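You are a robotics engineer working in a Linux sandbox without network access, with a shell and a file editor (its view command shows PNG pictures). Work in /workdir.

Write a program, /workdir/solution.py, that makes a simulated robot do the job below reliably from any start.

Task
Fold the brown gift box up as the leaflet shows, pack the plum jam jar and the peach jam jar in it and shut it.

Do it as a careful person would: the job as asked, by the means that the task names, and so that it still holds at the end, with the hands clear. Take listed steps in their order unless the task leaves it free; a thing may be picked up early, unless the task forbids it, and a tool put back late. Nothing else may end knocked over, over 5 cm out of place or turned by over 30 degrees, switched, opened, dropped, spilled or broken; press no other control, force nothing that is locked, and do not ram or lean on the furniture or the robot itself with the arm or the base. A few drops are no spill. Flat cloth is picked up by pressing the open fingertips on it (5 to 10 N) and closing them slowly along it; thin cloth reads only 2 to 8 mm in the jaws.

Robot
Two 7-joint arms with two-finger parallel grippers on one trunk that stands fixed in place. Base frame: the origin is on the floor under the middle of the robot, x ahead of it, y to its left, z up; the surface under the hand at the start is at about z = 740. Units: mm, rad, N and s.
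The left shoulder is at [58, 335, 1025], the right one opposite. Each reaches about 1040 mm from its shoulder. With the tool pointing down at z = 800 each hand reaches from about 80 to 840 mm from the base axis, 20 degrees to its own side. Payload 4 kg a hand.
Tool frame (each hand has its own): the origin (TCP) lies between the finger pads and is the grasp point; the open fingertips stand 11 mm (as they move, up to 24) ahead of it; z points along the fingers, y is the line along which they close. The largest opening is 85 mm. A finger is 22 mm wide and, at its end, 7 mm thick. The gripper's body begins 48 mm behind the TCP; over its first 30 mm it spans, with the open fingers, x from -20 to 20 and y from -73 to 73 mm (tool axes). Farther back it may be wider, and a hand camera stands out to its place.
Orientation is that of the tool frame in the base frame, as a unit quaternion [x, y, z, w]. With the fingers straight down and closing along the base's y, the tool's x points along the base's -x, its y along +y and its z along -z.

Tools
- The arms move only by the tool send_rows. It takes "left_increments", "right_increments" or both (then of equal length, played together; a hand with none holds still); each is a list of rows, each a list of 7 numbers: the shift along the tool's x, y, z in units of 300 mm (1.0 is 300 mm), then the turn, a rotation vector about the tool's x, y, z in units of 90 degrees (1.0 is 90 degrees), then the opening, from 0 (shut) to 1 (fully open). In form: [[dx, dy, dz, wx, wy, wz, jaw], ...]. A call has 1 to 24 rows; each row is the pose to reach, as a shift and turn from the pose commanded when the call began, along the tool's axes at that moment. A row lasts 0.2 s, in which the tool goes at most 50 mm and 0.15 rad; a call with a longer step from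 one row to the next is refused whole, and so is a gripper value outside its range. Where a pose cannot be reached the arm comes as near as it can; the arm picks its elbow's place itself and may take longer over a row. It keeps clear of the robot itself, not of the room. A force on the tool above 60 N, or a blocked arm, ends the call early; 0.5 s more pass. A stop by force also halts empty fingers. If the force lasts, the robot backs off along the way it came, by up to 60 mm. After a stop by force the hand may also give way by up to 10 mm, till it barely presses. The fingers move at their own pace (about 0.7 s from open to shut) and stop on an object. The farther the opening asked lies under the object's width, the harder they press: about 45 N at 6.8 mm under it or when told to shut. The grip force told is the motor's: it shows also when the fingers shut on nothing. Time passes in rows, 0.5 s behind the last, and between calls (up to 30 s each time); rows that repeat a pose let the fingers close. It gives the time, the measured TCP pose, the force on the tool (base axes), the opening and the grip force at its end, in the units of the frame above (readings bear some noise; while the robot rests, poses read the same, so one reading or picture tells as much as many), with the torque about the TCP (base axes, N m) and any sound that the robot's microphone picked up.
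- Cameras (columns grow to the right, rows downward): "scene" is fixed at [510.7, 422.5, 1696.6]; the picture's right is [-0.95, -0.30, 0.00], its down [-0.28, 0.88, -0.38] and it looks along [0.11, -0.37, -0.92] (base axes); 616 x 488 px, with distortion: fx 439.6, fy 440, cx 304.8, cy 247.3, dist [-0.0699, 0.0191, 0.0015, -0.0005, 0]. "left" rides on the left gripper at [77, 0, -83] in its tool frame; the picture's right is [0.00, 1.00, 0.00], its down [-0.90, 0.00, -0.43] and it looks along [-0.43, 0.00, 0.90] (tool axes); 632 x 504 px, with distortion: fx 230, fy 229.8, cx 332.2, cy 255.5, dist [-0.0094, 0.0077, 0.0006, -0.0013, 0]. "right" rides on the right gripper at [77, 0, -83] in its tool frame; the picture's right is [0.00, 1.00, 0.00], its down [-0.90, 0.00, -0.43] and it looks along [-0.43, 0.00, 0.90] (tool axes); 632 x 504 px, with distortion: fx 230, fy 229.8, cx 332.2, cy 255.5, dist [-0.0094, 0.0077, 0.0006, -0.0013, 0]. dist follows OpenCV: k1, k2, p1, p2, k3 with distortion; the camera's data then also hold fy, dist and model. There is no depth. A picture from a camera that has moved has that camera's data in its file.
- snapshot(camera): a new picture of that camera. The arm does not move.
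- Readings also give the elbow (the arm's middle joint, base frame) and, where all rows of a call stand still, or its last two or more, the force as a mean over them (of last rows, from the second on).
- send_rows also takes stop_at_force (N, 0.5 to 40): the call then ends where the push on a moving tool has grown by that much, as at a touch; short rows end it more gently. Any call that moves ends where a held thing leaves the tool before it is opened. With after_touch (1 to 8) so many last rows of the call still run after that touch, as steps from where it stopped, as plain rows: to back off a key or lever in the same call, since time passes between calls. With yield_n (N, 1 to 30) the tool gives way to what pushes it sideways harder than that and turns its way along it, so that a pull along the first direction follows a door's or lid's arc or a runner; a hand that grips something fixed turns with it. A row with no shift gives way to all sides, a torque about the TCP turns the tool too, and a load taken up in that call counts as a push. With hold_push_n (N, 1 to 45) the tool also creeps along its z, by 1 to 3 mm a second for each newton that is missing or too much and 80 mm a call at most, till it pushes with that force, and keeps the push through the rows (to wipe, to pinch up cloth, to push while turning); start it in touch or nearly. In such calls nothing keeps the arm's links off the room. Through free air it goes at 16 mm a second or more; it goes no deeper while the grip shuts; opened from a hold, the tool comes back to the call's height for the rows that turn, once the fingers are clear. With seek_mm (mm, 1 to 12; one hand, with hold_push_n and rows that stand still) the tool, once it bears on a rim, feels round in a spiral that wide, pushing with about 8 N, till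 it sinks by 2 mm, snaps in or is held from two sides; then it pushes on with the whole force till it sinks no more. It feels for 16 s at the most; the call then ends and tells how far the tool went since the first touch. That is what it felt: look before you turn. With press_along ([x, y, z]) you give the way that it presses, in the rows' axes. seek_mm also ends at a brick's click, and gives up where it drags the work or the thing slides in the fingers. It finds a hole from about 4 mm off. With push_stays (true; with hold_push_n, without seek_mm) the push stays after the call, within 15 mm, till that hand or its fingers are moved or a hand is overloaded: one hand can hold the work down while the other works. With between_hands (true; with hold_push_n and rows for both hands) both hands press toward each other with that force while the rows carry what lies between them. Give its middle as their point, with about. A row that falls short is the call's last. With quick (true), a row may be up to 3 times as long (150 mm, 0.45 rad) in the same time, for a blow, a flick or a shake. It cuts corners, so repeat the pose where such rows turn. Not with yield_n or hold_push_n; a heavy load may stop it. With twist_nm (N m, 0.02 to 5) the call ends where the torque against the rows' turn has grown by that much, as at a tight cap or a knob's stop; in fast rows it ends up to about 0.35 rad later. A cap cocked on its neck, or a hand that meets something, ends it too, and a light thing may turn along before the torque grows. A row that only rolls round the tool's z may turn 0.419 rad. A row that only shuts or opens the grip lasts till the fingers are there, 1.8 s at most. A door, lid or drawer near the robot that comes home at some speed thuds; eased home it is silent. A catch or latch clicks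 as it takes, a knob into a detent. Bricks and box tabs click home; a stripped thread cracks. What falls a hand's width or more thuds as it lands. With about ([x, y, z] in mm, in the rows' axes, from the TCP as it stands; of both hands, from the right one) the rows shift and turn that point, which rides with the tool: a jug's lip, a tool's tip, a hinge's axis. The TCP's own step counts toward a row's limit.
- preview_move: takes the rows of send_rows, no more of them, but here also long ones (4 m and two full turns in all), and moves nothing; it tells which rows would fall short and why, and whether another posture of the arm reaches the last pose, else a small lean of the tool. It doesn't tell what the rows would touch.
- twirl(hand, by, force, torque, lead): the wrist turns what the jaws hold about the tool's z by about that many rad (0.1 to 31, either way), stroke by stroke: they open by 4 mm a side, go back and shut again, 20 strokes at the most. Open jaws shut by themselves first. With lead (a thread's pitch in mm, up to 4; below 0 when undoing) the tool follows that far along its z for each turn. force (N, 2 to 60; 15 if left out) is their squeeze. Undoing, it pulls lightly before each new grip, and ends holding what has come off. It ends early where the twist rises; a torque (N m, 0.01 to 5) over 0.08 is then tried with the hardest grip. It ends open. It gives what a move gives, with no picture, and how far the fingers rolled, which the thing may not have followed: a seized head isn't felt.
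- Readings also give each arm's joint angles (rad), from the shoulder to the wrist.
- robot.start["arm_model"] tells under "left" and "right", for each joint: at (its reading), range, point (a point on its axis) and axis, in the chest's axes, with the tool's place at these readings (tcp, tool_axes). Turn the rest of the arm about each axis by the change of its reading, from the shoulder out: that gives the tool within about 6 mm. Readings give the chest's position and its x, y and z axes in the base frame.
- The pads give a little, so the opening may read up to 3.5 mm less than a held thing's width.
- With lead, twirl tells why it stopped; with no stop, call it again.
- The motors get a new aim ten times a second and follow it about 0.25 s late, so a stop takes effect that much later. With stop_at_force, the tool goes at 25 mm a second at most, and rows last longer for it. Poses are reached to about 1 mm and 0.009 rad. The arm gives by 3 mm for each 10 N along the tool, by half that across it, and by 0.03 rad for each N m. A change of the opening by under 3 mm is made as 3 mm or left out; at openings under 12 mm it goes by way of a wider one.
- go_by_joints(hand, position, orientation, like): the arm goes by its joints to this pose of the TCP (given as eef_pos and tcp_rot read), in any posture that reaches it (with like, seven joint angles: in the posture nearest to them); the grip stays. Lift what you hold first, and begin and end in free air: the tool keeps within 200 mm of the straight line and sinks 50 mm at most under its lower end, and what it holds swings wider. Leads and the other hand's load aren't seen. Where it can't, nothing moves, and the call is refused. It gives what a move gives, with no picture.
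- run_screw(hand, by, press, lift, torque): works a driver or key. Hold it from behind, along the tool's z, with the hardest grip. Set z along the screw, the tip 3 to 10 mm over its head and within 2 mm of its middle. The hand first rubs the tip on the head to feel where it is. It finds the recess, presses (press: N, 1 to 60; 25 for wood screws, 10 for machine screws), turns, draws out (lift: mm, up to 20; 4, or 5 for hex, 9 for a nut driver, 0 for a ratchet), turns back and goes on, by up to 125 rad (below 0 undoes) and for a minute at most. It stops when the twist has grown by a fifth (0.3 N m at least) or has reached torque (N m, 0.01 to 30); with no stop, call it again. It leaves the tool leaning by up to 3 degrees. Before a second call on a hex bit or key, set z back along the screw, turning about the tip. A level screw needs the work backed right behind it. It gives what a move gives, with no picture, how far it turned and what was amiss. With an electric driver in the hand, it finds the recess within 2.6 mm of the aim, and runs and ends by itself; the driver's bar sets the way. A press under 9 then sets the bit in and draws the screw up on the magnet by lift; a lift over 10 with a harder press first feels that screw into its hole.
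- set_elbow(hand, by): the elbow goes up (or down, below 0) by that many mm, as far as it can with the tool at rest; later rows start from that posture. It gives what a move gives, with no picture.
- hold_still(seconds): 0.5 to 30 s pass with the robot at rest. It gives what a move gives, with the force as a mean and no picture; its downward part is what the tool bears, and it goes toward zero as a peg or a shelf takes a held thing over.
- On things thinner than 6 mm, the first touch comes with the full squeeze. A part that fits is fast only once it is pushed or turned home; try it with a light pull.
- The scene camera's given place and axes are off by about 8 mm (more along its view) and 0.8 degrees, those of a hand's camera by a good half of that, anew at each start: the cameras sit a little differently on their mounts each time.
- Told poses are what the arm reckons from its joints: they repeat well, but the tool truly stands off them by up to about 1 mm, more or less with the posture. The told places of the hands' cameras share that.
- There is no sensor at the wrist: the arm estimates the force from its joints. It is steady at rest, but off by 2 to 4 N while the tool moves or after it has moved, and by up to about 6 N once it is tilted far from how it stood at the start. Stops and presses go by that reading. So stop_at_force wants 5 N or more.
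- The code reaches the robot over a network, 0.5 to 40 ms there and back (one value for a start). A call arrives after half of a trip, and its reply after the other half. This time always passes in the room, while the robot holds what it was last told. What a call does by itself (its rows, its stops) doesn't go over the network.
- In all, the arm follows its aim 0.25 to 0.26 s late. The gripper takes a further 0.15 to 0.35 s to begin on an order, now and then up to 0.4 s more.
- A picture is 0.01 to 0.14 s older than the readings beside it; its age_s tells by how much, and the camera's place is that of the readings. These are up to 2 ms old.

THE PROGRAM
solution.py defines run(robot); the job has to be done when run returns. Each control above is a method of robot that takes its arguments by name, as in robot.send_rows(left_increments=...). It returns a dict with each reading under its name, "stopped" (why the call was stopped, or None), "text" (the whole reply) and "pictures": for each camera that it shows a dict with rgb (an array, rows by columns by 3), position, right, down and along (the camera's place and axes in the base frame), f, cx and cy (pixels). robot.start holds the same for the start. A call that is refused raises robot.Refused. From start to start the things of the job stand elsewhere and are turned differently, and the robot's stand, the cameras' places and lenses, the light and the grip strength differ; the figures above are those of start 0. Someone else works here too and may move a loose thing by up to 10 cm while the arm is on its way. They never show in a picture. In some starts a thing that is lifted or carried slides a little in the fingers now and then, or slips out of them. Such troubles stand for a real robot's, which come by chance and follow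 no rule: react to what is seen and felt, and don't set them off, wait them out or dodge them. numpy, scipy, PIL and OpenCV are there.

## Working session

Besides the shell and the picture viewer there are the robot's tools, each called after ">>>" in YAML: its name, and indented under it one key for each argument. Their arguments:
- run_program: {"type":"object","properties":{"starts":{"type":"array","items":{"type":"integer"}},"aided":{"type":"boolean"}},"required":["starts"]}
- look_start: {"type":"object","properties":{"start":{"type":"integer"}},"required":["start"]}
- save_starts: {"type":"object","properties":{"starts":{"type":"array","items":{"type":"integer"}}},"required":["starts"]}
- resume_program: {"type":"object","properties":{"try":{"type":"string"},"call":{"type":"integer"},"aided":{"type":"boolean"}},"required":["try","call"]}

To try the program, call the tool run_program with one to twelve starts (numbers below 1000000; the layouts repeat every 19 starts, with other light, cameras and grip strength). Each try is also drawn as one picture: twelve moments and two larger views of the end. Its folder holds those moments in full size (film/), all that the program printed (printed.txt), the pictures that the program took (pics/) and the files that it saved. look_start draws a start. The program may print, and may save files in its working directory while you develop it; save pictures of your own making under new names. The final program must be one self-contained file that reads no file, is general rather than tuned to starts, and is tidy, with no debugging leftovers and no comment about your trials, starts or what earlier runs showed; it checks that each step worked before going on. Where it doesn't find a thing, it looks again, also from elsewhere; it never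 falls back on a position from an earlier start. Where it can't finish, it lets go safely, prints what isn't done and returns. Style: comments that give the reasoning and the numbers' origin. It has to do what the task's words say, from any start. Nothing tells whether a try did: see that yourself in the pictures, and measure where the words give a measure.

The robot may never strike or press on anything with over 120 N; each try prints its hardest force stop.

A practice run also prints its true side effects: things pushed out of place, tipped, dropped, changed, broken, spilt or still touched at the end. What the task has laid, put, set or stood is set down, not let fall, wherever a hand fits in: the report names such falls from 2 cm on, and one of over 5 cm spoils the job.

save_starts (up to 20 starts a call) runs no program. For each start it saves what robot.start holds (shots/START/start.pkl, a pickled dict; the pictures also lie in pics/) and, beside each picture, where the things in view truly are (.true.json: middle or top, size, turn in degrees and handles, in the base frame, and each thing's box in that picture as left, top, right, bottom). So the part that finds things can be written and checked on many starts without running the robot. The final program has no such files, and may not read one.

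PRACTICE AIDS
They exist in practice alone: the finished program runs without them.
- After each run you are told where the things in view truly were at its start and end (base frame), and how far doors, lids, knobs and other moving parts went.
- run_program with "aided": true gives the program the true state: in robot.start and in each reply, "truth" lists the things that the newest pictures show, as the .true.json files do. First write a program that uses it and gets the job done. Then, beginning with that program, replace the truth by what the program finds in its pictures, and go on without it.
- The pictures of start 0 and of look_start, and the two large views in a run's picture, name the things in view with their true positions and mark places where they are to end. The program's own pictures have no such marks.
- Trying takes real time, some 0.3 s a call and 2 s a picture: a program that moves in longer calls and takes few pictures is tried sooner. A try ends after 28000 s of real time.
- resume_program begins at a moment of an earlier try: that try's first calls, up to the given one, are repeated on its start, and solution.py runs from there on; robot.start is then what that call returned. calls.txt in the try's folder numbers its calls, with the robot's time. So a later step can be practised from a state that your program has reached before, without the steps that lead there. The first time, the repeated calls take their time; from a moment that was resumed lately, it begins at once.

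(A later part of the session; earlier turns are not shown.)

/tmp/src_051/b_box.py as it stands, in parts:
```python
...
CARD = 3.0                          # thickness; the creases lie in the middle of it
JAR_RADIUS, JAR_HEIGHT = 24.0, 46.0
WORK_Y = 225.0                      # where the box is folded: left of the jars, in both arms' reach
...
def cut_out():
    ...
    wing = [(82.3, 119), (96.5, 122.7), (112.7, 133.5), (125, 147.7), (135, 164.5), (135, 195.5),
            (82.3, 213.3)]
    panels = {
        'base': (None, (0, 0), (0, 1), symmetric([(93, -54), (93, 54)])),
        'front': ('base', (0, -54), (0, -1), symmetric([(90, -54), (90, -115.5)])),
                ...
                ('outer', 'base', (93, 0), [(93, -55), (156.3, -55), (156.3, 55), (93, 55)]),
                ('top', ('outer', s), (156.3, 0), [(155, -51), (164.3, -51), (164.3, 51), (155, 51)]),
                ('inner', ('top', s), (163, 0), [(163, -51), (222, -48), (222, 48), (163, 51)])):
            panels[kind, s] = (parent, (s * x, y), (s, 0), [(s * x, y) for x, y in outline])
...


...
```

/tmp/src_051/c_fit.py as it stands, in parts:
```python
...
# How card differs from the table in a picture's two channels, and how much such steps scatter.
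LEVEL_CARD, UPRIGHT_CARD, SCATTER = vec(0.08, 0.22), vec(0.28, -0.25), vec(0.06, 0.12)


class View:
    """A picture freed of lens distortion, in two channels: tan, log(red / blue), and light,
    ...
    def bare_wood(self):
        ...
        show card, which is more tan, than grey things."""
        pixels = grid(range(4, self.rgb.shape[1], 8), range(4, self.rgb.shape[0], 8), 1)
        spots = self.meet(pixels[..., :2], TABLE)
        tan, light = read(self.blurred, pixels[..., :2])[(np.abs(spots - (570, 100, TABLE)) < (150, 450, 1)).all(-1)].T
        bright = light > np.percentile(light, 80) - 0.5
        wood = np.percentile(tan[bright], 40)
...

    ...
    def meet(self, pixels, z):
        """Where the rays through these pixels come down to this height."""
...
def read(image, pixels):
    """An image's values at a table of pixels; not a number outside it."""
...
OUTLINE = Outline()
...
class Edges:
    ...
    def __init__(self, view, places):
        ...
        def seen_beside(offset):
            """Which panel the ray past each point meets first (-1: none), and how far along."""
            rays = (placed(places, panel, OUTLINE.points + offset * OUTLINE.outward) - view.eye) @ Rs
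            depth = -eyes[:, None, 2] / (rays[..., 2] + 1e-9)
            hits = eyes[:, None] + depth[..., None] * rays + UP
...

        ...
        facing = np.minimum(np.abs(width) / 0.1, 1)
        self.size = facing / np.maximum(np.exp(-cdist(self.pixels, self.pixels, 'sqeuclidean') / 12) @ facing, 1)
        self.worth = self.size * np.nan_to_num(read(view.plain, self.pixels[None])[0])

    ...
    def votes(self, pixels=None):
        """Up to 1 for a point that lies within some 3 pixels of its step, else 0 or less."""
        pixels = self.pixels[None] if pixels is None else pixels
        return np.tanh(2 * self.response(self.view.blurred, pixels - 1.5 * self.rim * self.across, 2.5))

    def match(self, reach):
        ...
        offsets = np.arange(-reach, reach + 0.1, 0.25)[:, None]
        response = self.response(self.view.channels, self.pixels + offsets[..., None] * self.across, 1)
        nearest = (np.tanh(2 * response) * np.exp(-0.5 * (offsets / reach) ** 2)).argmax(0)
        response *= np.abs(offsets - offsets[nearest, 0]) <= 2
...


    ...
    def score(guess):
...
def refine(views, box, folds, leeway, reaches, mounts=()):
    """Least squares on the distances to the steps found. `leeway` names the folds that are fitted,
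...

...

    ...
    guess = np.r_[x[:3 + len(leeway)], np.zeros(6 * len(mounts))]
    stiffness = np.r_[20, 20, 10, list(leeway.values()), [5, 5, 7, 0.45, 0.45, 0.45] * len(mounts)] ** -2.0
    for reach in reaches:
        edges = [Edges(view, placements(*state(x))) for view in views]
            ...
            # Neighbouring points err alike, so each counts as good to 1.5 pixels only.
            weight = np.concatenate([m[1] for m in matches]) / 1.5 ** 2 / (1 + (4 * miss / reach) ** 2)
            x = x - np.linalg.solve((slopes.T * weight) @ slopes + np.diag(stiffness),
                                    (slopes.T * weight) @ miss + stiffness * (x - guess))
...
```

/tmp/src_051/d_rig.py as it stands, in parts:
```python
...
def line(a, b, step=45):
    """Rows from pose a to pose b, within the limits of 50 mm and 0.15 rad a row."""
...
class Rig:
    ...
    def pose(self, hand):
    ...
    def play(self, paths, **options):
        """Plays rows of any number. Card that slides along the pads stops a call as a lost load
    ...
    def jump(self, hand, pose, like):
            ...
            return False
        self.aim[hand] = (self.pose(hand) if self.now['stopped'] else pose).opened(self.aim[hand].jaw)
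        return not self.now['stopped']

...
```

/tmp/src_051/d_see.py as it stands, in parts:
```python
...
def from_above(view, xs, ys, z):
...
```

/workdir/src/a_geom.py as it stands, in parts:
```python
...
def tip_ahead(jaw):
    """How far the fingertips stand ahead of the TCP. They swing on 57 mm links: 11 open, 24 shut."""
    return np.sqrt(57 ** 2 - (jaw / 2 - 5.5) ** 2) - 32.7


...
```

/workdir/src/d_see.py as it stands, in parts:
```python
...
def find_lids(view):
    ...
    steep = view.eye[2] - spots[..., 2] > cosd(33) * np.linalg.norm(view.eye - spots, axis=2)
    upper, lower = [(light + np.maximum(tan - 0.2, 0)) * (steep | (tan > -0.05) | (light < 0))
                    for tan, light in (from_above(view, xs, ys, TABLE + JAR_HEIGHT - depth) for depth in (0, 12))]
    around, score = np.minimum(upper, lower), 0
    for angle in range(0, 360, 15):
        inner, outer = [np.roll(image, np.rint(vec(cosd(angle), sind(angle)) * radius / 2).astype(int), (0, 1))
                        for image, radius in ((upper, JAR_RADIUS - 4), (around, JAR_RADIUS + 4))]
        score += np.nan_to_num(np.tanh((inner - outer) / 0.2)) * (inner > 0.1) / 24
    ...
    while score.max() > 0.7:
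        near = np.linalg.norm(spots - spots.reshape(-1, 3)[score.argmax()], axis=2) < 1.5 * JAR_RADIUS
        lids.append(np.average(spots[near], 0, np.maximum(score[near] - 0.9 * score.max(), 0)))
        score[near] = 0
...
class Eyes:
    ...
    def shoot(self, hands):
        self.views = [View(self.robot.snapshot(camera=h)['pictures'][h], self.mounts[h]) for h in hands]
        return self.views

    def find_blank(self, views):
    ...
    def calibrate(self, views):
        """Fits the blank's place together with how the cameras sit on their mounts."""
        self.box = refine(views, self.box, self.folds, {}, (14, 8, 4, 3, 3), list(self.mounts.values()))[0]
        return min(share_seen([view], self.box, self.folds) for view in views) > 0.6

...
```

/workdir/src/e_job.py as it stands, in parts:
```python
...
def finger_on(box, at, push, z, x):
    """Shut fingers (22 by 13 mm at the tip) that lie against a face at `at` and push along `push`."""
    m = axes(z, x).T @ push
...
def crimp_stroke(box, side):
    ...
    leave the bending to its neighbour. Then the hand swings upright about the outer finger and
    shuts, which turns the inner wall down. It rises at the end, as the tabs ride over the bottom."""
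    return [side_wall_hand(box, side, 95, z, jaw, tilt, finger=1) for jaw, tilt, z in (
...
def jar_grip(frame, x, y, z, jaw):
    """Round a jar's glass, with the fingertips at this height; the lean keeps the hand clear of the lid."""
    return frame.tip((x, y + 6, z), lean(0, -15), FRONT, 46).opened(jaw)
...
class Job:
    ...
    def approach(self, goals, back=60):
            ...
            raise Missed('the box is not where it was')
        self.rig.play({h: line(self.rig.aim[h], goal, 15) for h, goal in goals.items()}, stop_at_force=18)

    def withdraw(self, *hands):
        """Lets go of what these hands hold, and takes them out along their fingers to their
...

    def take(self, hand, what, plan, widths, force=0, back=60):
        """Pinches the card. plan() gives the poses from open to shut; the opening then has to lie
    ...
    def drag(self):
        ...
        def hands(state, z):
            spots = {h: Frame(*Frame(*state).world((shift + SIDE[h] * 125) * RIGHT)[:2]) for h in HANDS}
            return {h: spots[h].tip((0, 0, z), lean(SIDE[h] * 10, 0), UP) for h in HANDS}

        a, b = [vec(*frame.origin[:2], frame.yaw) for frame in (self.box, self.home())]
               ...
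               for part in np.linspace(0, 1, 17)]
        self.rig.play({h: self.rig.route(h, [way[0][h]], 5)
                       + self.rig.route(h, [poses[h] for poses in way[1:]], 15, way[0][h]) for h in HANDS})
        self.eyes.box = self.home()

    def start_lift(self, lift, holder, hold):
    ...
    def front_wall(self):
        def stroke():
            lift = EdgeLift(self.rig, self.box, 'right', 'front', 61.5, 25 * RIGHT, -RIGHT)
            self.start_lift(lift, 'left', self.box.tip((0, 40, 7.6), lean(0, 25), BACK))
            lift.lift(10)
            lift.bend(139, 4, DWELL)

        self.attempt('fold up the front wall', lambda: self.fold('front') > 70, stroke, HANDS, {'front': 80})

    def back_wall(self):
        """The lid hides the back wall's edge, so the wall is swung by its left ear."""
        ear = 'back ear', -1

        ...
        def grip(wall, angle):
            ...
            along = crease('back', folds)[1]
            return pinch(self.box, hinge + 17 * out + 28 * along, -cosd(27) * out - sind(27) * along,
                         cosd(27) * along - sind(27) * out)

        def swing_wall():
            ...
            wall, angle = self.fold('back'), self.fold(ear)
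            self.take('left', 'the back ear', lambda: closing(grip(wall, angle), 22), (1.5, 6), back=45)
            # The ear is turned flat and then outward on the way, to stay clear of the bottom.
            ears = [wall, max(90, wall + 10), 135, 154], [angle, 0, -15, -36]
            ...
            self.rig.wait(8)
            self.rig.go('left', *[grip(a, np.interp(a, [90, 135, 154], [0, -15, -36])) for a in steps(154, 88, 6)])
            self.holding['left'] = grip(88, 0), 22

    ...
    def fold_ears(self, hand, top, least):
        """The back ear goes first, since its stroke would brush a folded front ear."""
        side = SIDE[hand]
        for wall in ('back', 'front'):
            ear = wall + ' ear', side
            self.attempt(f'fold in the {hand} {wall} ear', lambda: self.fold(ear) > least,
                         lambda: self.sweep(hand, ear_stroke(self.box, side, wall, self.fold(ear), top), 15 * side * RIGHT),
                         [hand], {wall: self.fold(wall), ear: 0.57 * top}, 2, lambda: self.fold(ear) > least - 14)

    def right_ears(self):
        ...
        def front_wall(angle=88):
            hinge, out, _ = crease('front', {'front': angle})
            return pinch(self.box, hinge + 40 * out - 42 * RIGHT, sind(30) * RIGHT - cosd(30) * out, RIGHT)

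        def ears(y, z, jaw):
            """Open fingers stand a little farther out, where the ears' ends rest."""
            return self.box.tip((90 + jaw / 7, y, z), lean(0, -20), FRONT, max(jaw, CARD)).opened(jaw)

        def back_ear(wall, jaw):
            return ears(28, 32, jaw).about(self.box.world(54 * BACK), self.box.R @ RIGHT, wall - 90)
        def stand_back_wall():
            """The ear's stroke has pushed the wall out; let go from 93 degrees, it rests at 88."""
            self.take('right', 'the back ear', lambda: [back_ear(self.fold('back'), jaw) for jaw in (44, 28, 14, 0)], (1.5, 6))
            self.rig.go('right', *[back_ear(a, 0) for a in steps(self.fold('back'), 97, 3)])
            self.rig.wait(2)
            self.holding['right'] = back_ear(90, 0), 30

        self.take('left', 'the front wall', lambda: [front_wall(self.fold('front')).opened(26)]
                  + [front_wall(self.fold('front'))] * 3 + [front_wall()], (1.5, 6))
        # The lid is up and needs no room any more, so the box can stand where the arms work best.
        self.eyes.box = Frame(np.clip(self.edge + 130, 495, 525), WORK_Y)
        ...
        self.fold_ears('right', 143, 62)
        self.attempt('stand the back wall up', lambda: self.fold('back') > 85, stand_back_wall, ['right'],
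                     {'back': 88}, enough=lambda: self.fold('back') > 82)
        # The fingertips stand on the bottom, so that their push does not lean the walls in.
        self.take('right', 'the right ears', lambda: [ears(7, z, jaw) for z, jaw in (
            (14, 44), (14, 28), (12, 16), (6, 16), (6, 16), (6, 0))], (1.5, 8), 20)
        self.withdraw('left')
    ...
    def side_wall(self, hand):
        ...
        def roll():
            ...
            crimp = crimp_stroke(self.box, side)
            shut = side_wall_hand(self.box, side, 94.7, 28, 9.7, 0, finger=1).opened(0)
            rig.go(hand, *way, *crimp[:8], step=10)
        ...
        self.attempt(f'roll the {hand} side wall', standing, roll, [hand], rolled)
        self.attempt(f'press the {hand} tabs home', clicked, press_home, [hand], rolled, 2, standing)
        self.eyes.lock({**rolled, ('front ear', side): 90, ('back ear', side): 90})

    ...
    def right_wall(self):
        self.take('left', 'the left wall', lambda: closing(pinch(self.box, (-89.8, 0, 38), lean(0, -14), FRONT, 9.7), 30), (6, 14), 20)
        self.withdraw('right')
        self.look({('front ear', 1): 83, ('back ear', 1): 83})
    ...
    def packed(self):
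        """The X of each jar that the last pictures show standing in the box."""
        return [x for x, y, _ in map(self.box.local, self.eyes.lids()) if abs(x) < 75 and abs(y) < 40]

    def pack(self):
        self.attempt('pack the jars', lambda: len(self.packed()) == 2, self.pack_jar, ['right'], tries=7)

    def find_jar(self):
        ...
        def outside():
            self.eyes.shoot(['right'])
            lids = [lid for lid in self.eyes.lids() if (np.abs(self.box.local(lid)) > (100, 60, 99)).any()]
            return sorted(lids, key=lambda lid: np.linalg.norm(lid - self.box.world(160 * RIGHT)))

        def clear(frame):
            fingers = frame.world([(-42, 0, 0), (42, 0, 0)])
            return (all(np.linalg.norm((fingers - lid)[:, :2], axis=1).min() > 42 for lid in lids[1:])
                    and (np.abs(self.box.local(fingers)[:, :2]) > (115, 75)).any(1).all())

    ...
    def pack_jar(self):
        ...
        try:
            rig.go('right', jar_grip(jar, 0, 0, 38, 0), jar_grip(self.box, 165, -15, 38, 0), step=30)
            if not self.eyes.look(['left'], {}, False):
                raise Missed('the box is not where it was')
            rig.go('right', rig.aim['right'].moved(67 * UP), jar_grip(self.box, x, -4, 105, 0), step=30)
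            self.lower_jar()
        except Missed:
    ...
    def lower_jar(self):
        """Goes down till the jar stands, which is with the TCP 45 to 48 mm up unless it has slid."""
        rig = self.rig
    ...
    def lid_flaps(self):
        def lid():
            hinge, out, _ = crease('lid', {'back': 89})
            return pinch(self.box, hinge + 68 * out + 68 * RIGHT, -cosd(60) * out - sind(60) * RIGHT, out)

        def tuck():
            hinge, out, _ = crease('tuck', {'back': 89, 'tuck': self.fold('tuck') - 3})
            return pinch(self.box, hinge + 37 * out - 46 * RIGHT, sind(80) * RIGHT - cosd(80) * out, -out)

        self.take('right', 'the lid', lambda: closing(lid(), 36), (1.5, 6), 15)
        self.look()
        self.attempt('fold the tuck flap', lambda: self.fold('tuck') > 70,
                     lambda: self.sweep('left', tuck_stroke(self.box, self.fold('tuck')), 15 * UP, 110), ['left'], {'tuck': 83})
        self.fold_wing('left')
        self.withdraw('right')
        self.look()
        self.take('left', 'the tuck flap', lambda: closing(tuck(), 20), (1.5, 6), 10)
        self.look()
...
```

```bash
cd /workdir && python3 - <<'E'
def edit(p,pairs):
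    s=open(p).read()
    for a,b in pairs:
        assert s.count(a)==1,(p,a,s.count(a))
        s=s.replace(a,b)
    open(p,'w').write(s)
edit('src/a_geom.py',[('''    """How far the fingertips stand ahead of the TCP. They swing on 57 mm links: 11 open, 24 shut."""''',
'''    """How far the fingertips stand ahead of the TCP: 11 open, 24 shut, on links of 57 mm."""''')])
edit('src/b_box.py',[('''                ('top', ('outer', s), (156.3, 0), [(155, -51), (164.3, -51), (164.3, 51), (155, 51)]),
''','''                ('top', ('outer', s), (156.3, 0), top),
'''),('''            (82.3, 213.3)]
''','''            (82.3, 213.3)]
    top = [(155, -51), (164.3, -51), (164.3, 51), (155, 51)]
''')])
edit('src/c_fit.py',[
('''        spots = self.meet(pixels[..., :2], TABLE)
        tan, light = read(self.blurred, pixels[..., :2])[(np.abs(spots - (570, 100, TABLE)) < (150, 450, 1)).all(-1)].T
''','''        off = np.abs(self.meet(pixels, TABLE) - (570, 100, TABLE)) / (150, 450, 1)
        middle = off.max(-1) <= max(1, np.percentile(off.max(-1), 2))
        tan, light = read(self.blurred, pixels)[middle].T
'''),
('''range(4, self.rgb.shape[0], 8), 1)
''','''range(4, self.rgb.shape[0], 8), 1)[..., :2]
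'''),
('''            rays = (placed(places, panel, OUTLINE.points + offset * OUTLINE.outward) - view.eye) @ Rs
''','''            beside = placed(places, panel, OUTLINE.points + offset * OUTLINE.outward)
            rays = (beside - view.eye) @ Rs
'''),
('''        self.size = facing / np.maximum(np.exp(-cdist(self.pixels, self.pixels, 'sqeuclidean') / 12) @ facing, 1)
''','''        crowd = np.exp(-cdist(self.pixels, self.pixels, 'sqeuclidean') / 12) @ facing
        self.size = facing / np.maximum(crowd, 1)
'''),
('''        pixels = self.pixels[None] if pixels is None else pixels
        return np.tanh(2 * self.response(self.view.blurred, pixels - 1.5 * self.rim * self.across, 2.5))
''','''        pixels = (self.pixels[None] if pixels is None else pixels) - 1.5 * self.rim * self.across
        return np.tanh(2 * self.response(self.view.blurred, pixels, 2.5))
'''),
('''        response = self.response(self.view.channels, self.pixels + offsets[..., None] * self.across, 1)
''','''        pixels = self.pixels + offsets[..., None] * self.across
        response = self.response(self.view.channels, pixels, 1)
'''),
('''    stiffness = np.r_[20, 20, 10, list(leeway.values()), [5, 5, 7, 0.45, 0.45, 0.45] * len(mounts)] ** -2.0
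''','''    stiffness = np.r_[20, 20, 10, list(leeway.values()), MOUNT_PLAY * len(mounts)] ** -2.0
'''),
('''            weight = np.concatenate([m[1] for m in matches]) / 1.5 ** 2 / (1 + (4 * miss / reach) ** 2)
''','''            weight = np.concatenate([sure for _, sure in matches]) / 1.5 ** 2
            weight /= 1 + (4 * miss / reach) ** 2
'''),
('''vec(0.28, -0.25), vec(0.06, 0.12)
''','''vec(0.28, -0.25), vec(0.06, 0.12)
MOUNT_PLAY = [5, 5, 7, 0.45, 0.45, 0.45]    # how far a hand's camera may sit off its told place
''')])
edit('src/d_rig.py',[('''        self.aim[hand] = (self.pose(hand) if self.now['stopped'] else pose).opened(self.aim[hand].jaw)
''','''        reached = self.pose(hand) if self.now['stopped'] else pose
        self.aim[hand] = reached.opened(self.aim[hand].jaw)
''')])
edit('src/d_see.py',[
('''    upper, lower = [(light + np.maximum(tan - 0.2, 0)) * (steep | (tan > -0.05) | (light < 0))
                    for tan, light in (from_above(view, xs, ys, TABLE + JAR_HEIGHT - depth) for depth in (0, 12))]
''','''    rims = [from_above(view, xs, ys, TABLE + JAR_HEIGHT - depth) for depth in (0, 12)]
    upper, lower = [(light + np.maximum(tan - 0.2, 0)) * (steep | (tan > -0.05) | (light < 0))
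                    for tan, light in rims]
'''),
('''        inner, outer = [np.roll(image, np.rint(vec(cosd(angle), sind(angle)) * radius / 2).astype(int), (0, 1))
''','''        way = vec(cosd(angle), sind(angle)) / 2
        inner, outer = [np.roll(image, np.rint(way * radius).astype(int), (0, 1))
'''),
('''        near = np.linalg.norm(spots - spots.reshape(-1, 3)[score.argmax()], axis=2) < 1.5 * JAR_RADIUS
''','''        peak = spots.reshape(-1, 3)[score.argmax()]
        near = np.linalg.norm(spots - peak, axis=2) < 1.5 * JAR_RADIUS
'''),
('''        self.views = [View(self.robot.snapshot(camera=h)['pictures'][h], self.mounts[h]) for h in hands]
''','''        self.views = [View(self.robot.snapshot(camera=h)['pictures'][h], self.mounts[h])
                      for h in hands]
'''),
('''        self.box = refine(views, self.box, self.folds, {}, (14, 8, 4, 3, 3), list(self.mounts.values()))[0]
''','''        mounts = list(self.mounts.values())
        self.box = refine(views, self.box, self.folds, {}, (14, 8, 4, 3, 3), mounts)[0]
''')])
edit('src/e_job.py',[
('''    """Shut fingers (22 by 13 mm at the tip) that lie against a face at `at` and push along `push`."""''',
 '''    """Shut fingers (22 by 13 mm at the tip) that touch a face at `at` and push along `push`."""'''),
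('''    shuts, which turns the inner wall down. It rises at the end, as the tabs ride over the bottom."""''',
 '''    shuts, which turns the inner wall down. It rises at the end, as the tabs ride on the bottom."""'''),
('''    """Round a jar's glass, with the fingertips at this height; the lean keeps the hand clear of the lid."""''',
 '''    """Round a jar's glass, fingertips at this height. The lean keeps clear of the box's lid."""'''),
('''        self.rig.play({h: line(self.rig.aim[h], goal, 15) for h, goal in goals.items()}, stop_at_force=18)
''','''        self.rig.play({h: line(self.rig.aim[h], goal, 15) for h, goal in goals.items()},
                      stop_at_force=18)
'''),
('''            spots = {h: Frame(*Frame(*state).world((shift + SIDE[h] * 125) * RIGHT)[:2]) for h in HANDS}
            return {h: spots[h].tip((0, 0, z), lean(SIDE[h] * 10, 0), UP) for h in HANDS}
''','''            spots = {h: Frame(*state).world((shift + SIDE[h] * 125) * RIGHT) for h in HANDS}
            return {h: Frame(*spots[h][:2]).tip((0, 0, z), lean(SIDE[h] * 10, 0), UP)
                    for h in HANDS}
'''),
('''        self.rig.play({h: self.rig.route(h, [way[0][h]], 5)
                       + self.rig.route(h, [poses[h] for poses in way[1:]], 15, way[0][h]) for h in HANDS})
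''','''        self.rig.play({h: self.rig.route(h, [way[0][h]], 5)
                       + self.rig.route(h, [poses[h] for poses in way[1:]], 15, way[0][h])
                       for h in HANDS})
'''),
('''lambda: self.fold('front') > 70, stroke, HANDS, {'front': 80})''','''lambda: self.fold('front') > 70, stroke, HANDS,
                     {'front': 80})'''),
('''            return pinch(self.box, hinge + 17 * out + 28 * along, -cosd(27) * out - sind(27) * along,
                         cosd(27) * along - sind(27) * out)
''','''            return pinch(self.box, hinge + 17 * out + 28 * along,
                         -cosd(27) * out - sind(27) * along, cosd(27) * along - sind(27) * out)
'''),
('''            self.take('left', 'the back ear', lambda: closing(grip(wall, angle), 22), (1.5, 6), back=45)
''','''            self.take('left', 'the back ear', lambda: closing(grip(wall, angle), 22), back=45)
'''),
('''            self.rig.go('left', *[grip(a, np.interp(a, [90, 135, 154], [0, -15, -36])) for a in steps(154, 88, 6)])
''','''            ears = [90, 135, 154], [0, -15, -36]
            self.rig.go('left', *[grip(a, np.interp(a, *ears)) for a in steps(154, 88, 6)])
'''),
('''    def take(self, hand, what, plan, widths, force=0, back=60):''','''    def take(self, hand, what, plan, force=0, widths=(1.5, 6), back=60):'''),
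('''        side = SIDE[hand]
        for wall in ('back', 'front'):
            ear = wall + ' ear', side
            self.attempt(f'fold in the {hand} {wall} ear', lambda: self.fold(ear) > least,
                         lambda: self.sweep(hand, ear_stroke(self.box, side, wall, self.fold(ear), top), 15 * side * RIGHT),
                         [hand], {wall: self.fold(wall), ear: 0.57 * top}, 2, lambda: self.fold(ear) > least - 14)
''','''        def stroke():
            way = ear_stroke(self.box, side, wall, self.fold(ear), top)
            self.sweep(hand, way, 15 * side * RIGHT)

        side = SIDE[hand]
        for wall in ('back', 'front'):
            ear = wall + ' ear', side
            self.attempt(f'fold in the {hand} {wall} ear', lambda: self.fold(ear) > least, stroke,
                         [hand], {wall: self.fold(wall), ear: 0.57 * top}, tries=2,
                         enough=lambda: self.fold(ear) > least - 14)
'''),
('''            return pinch(self.box, hinge + 40 * out - 42 * RIGHT, sind(30) * RIGHT - cosd(30) * out, RIGHT)
''','''            return pinch(self.box, hinge + 40 * out - 42 * RIGHT,
                         sind(30) * RIGHT - cosd(30) * out, RIGHT)

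        def take_front_wall():
            at_rest = front_wall(self.fold('front'))
            return closing(at_rest, 26) + [at_rest, at_rest, front_wall()]
'''),
('''            return self.box.tip((90 + jaw / 7, y, z), lean(0, -20), FRONT, max(jaw, CARD)).opened(jaw)
''','''            at = 90 + jaw / 7, y, z
            return self.box.tip(at, lean(0, -20), FRONT, max(jaw, CARD)).opened(jaw)
'''),
('''            self.take('right', 'the back ear', lambda: [back_ear(self.fold('back'), jaw) for jaw in (44, 28, 14, 0)], (1.5, 6))
''','''            self.take('right', 'the back ear',
                      lambda: [back_ear(self.fold('back'), jaw) for jaw in (44, 28, 14, 0)])
'''),
('''        self.take('left', 'the front wall', lambda: [front_wall(self.fold('front')).opened(26)]
                  + [front_wall(self.fold('front'))] * 3 + [front_wall()], (1.5, 6))
''','''        self.take('left', 'the front wall', take_front_wall)
'''),
('''lambda: self.fold('back') > 85, stand_back_wall, ['right'],
                     {'back': 88}, enough''','''lambda: self.fold('back') > 85, stand_back_wall,
                     ['right'], {'back': 88}, enough'''),
('''(6, 16), (6, 16), (6, 0))], (1.5, 8), 20)''','''(6, 16), (6, 16), (6, 0))], 20, (1.5, 8))'''),
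('''        self.attempt(f'press the {hand} tabs home', clicked, press_home, [hand], rolled, 2, standing)
''','''        self.attempt(f'press the {hand} tabs home', clicked, press_home, [hand], rolled, tries=2,
                     enough=standing)
'''),
('''        self.take('left', 'the left wall', lambda: closing(pinch(self.box, (-89.8, 0, 38), lean(0, -14), FRONT, 9.7), 30), (6, 14), 20)
''','''        def left_wall():
            return closing(pinch(self.box, (-89.8, 0, 38), lean(0, -14), FRONT, SIDE_WALL), 30)

        self.take('left', 'the left wall', left_wall, 20, (6, 14))
'''),
('''94.7, 28, 9.7, 0, finger=1)''','''94.7, 28, SIDE_WALL, 0, finger=1)'''),
('''        return [x for x, y, _ in map(self.box.local, self.eyes.lids()) if abs(x) < 75 and abs(y) < 40]
''','''        lids = map(self.box.local, self.eyes.lids())
        return [x for x, y, _ in lids if abs(x) < 75 and abs(y) < 40]
'''),
('''self.pack_jar, ['right'], tries=7)''','''self.pack_jar, ['right'],
                     tries=7)'''),
('''            lids = [lid for lid in self.eyes.lids() if (np.abs(self.box.local(lid)) > (100, 60, 99)).any()]
''','''            lids = [lid for lid in self.eyes.lids()
                    if (np.abs(self.box.local(lid)[:2]) > (100, 60)).any()]
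'''),
('''            return (all(np.linalg.norm((fingers - lid)[:, :2], axis=1).min() > 42 for lid in lids[1:])
''','''            return (all(cdist(fingers[:, :2], [lid[:2]]).min() > 42 for lid in lids[1:])
'''),
('''            rig.go('right', jar_grip(jar, 0, 0, 38, 0), jar_grip(self.box, 165, -15, 38, 0), step=30)
''','''            beside_box = jar_grip(self.box, 165, -15, 38, 0)
            rig.go('right', jar_grip(jar, 0, 0, 38, 0), beside_box, step=30)
'''),
('''            rig.go('right', rig.aim['right'].moved(67 * UP), jar_grip(self.box, x, -4, 105, 0), step=30)
''','''            rig.go('right', beside_box.moved(67 * UP), jar_grip(self.box, x, -4, 105, 0), step=30)
'''),
('''        """Goes down till the jar stands, which is with the TCP 45 to 48 mm up unless it has slid."""''',
 '''        """Goes down till the jar stands: with the TCP 45 to 48 mm up, unless it has slid."""'''),
('''            return pinch(self.box, hinge + 68 * out + 68 * RIGHT, -cosd(60) * out - sind(60) * RIGHT, out)
''','''            return closing(pinch(self.box, hinge + 68 * out + 68 * RIGHT,
                                 -cosd(60) * out - sind(60) * RIGHT, out), 36)
'''),
('''            return pinch(self.box, hinge + 37 * out - 46 * RIGHT, sind(80) * RIGHT - cosd(80) * out, -out)
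''','''            return closing(pinch(self.box, hinge + 37 * out - 46 * RIGHT,
                                 sind(80) * RIGHT - cosd(80) * out, -out), 20)

        def fold_tuck():
            self.sweep('left', tuck_stroke(self.box, self.fold('tuck')), 15 * UP, back=110)
'''),
("lambda: closing(lid(), 36), (1.5, 6), 15)","lid, 15)"),
("lambda: closing(tuck(), 20), (1.5, 6), 10)","tuck, 10)"),
('''lambda: self.fold('tuck') > 70,
                     lambda: self.sweep('left', tuck_stroke(self.box, self.fold('tuck')), 15 * UP, 110), ['left'], {'tuck': 83})
''','''lambda: self.fold('tuck') > 70, fold_tuck, ['left'],
                     {'tuck': 83})
'''),
('''        side = SIDE[hand]
        wing = 'wing', side
        self.attempt(f'fold in the {hand} wing', lambda: self.fold(wing) > 84,
                     lambda: self.sweep(hand, wing_stroke(self.box, side, self.fold(wing)), 15 * side * RIGHT), [hand], {wing: 87},
                     enough=lambda: self.fold(wing) > 75)
''','''        def stroke():
            self.sweep(hand, wing_stroke(self.box, side, self.fold(wing)), 15 * side * RIGHT)

        side = SIDE[hand]
        wing = 'wing', side
        self.attempt(f'fold in the {hand} wing', lambda: self.fold(wing) > 84, stroke, [hand],
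                     {wing: 87}, enough=lambda: self.fold(wing) > 75)
''')])
edit('src/b_box.py',[('''JAR_RADIUS, JAR_HEIGHT''','''SIDE_WALL = 9.7                     # outer wall, ears and inner wall together
JAR_RADIUS, JAR_HEIGHT''')])
E
awk 'length>100{print FILENAME":"FNR": "$0}' src/[a-e]_*.py; python3 dev/b.py && python3 -m pyflakes solution.py 2>&1 | head; cat dev/rp.py; time python3 dev/rp.py 051_start38
```

```text
python3.13: No module named pyflakes
# replays the looks of runs with the current vision; prints the larger errors
exec(open('/workdir/dev/v.py').read())
import multiprocessing as mp
def one(f):
    L=pickle.load(open(f,'rb'))
    if L['tag'] not in ('look','LOST') or 'box' not in L: return None
    e=Eyes(None); e.mounts=L['mounts']; e.box=Frame(*L['prior'][0]); e.folds=dict(L['prior'][1]); e.locked=L['locked']
    def shoot(h): e.views=views_of(L,e.mounts); return e.views
    e.shoot=shoot; ok=e.look(0,L['extra'],False); T=Frame(*L['box']); err=np.r_[T.local(e.box.origin)[:2],e.box.yaw-T.yaw]; sh=share_seen(e.views,e.box,e.folds)
    bad=['%s=%.0f/%.0f'%(short(k),e.folds[k],L['seen'][k]) for k in L['extra'] if k in L['seen'] and abs(e.folds[k]-L['seen'][k])>TOL and k[0] not in ('top','inner')]
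    bad+=['%s=%.0f/?'%(short(k),e.folds[k]) for k in L['extra'] if k not in L['seen'] and abs(e.folds[k]-L['extra'][k])>6]
    if bad or not ok or sh<.8 or (np.abs(err)>(3,2.5,1)).any(): return '%s %s sh%.2f %s'%(f[14:-4].replace('/look',''),err.round(1),sh,' '.join(bad))
TOL=float(os.environ.get('TOL',3.5))
fs=[f for r in sys.argv[1:] for f in sorted(glob.glob('/workdir/runs/%s*/look_*.pkl'%r))]
with mp.Pool(2) as p:
    for r in p.imap(one,fs):
        if r: print(r)
051_start38_061 [ 1.4 -1.  -0. ] sh0.98 lBE=59/64
real	0m13.732s
user	0m23.897s
sys	0m0.404s
```

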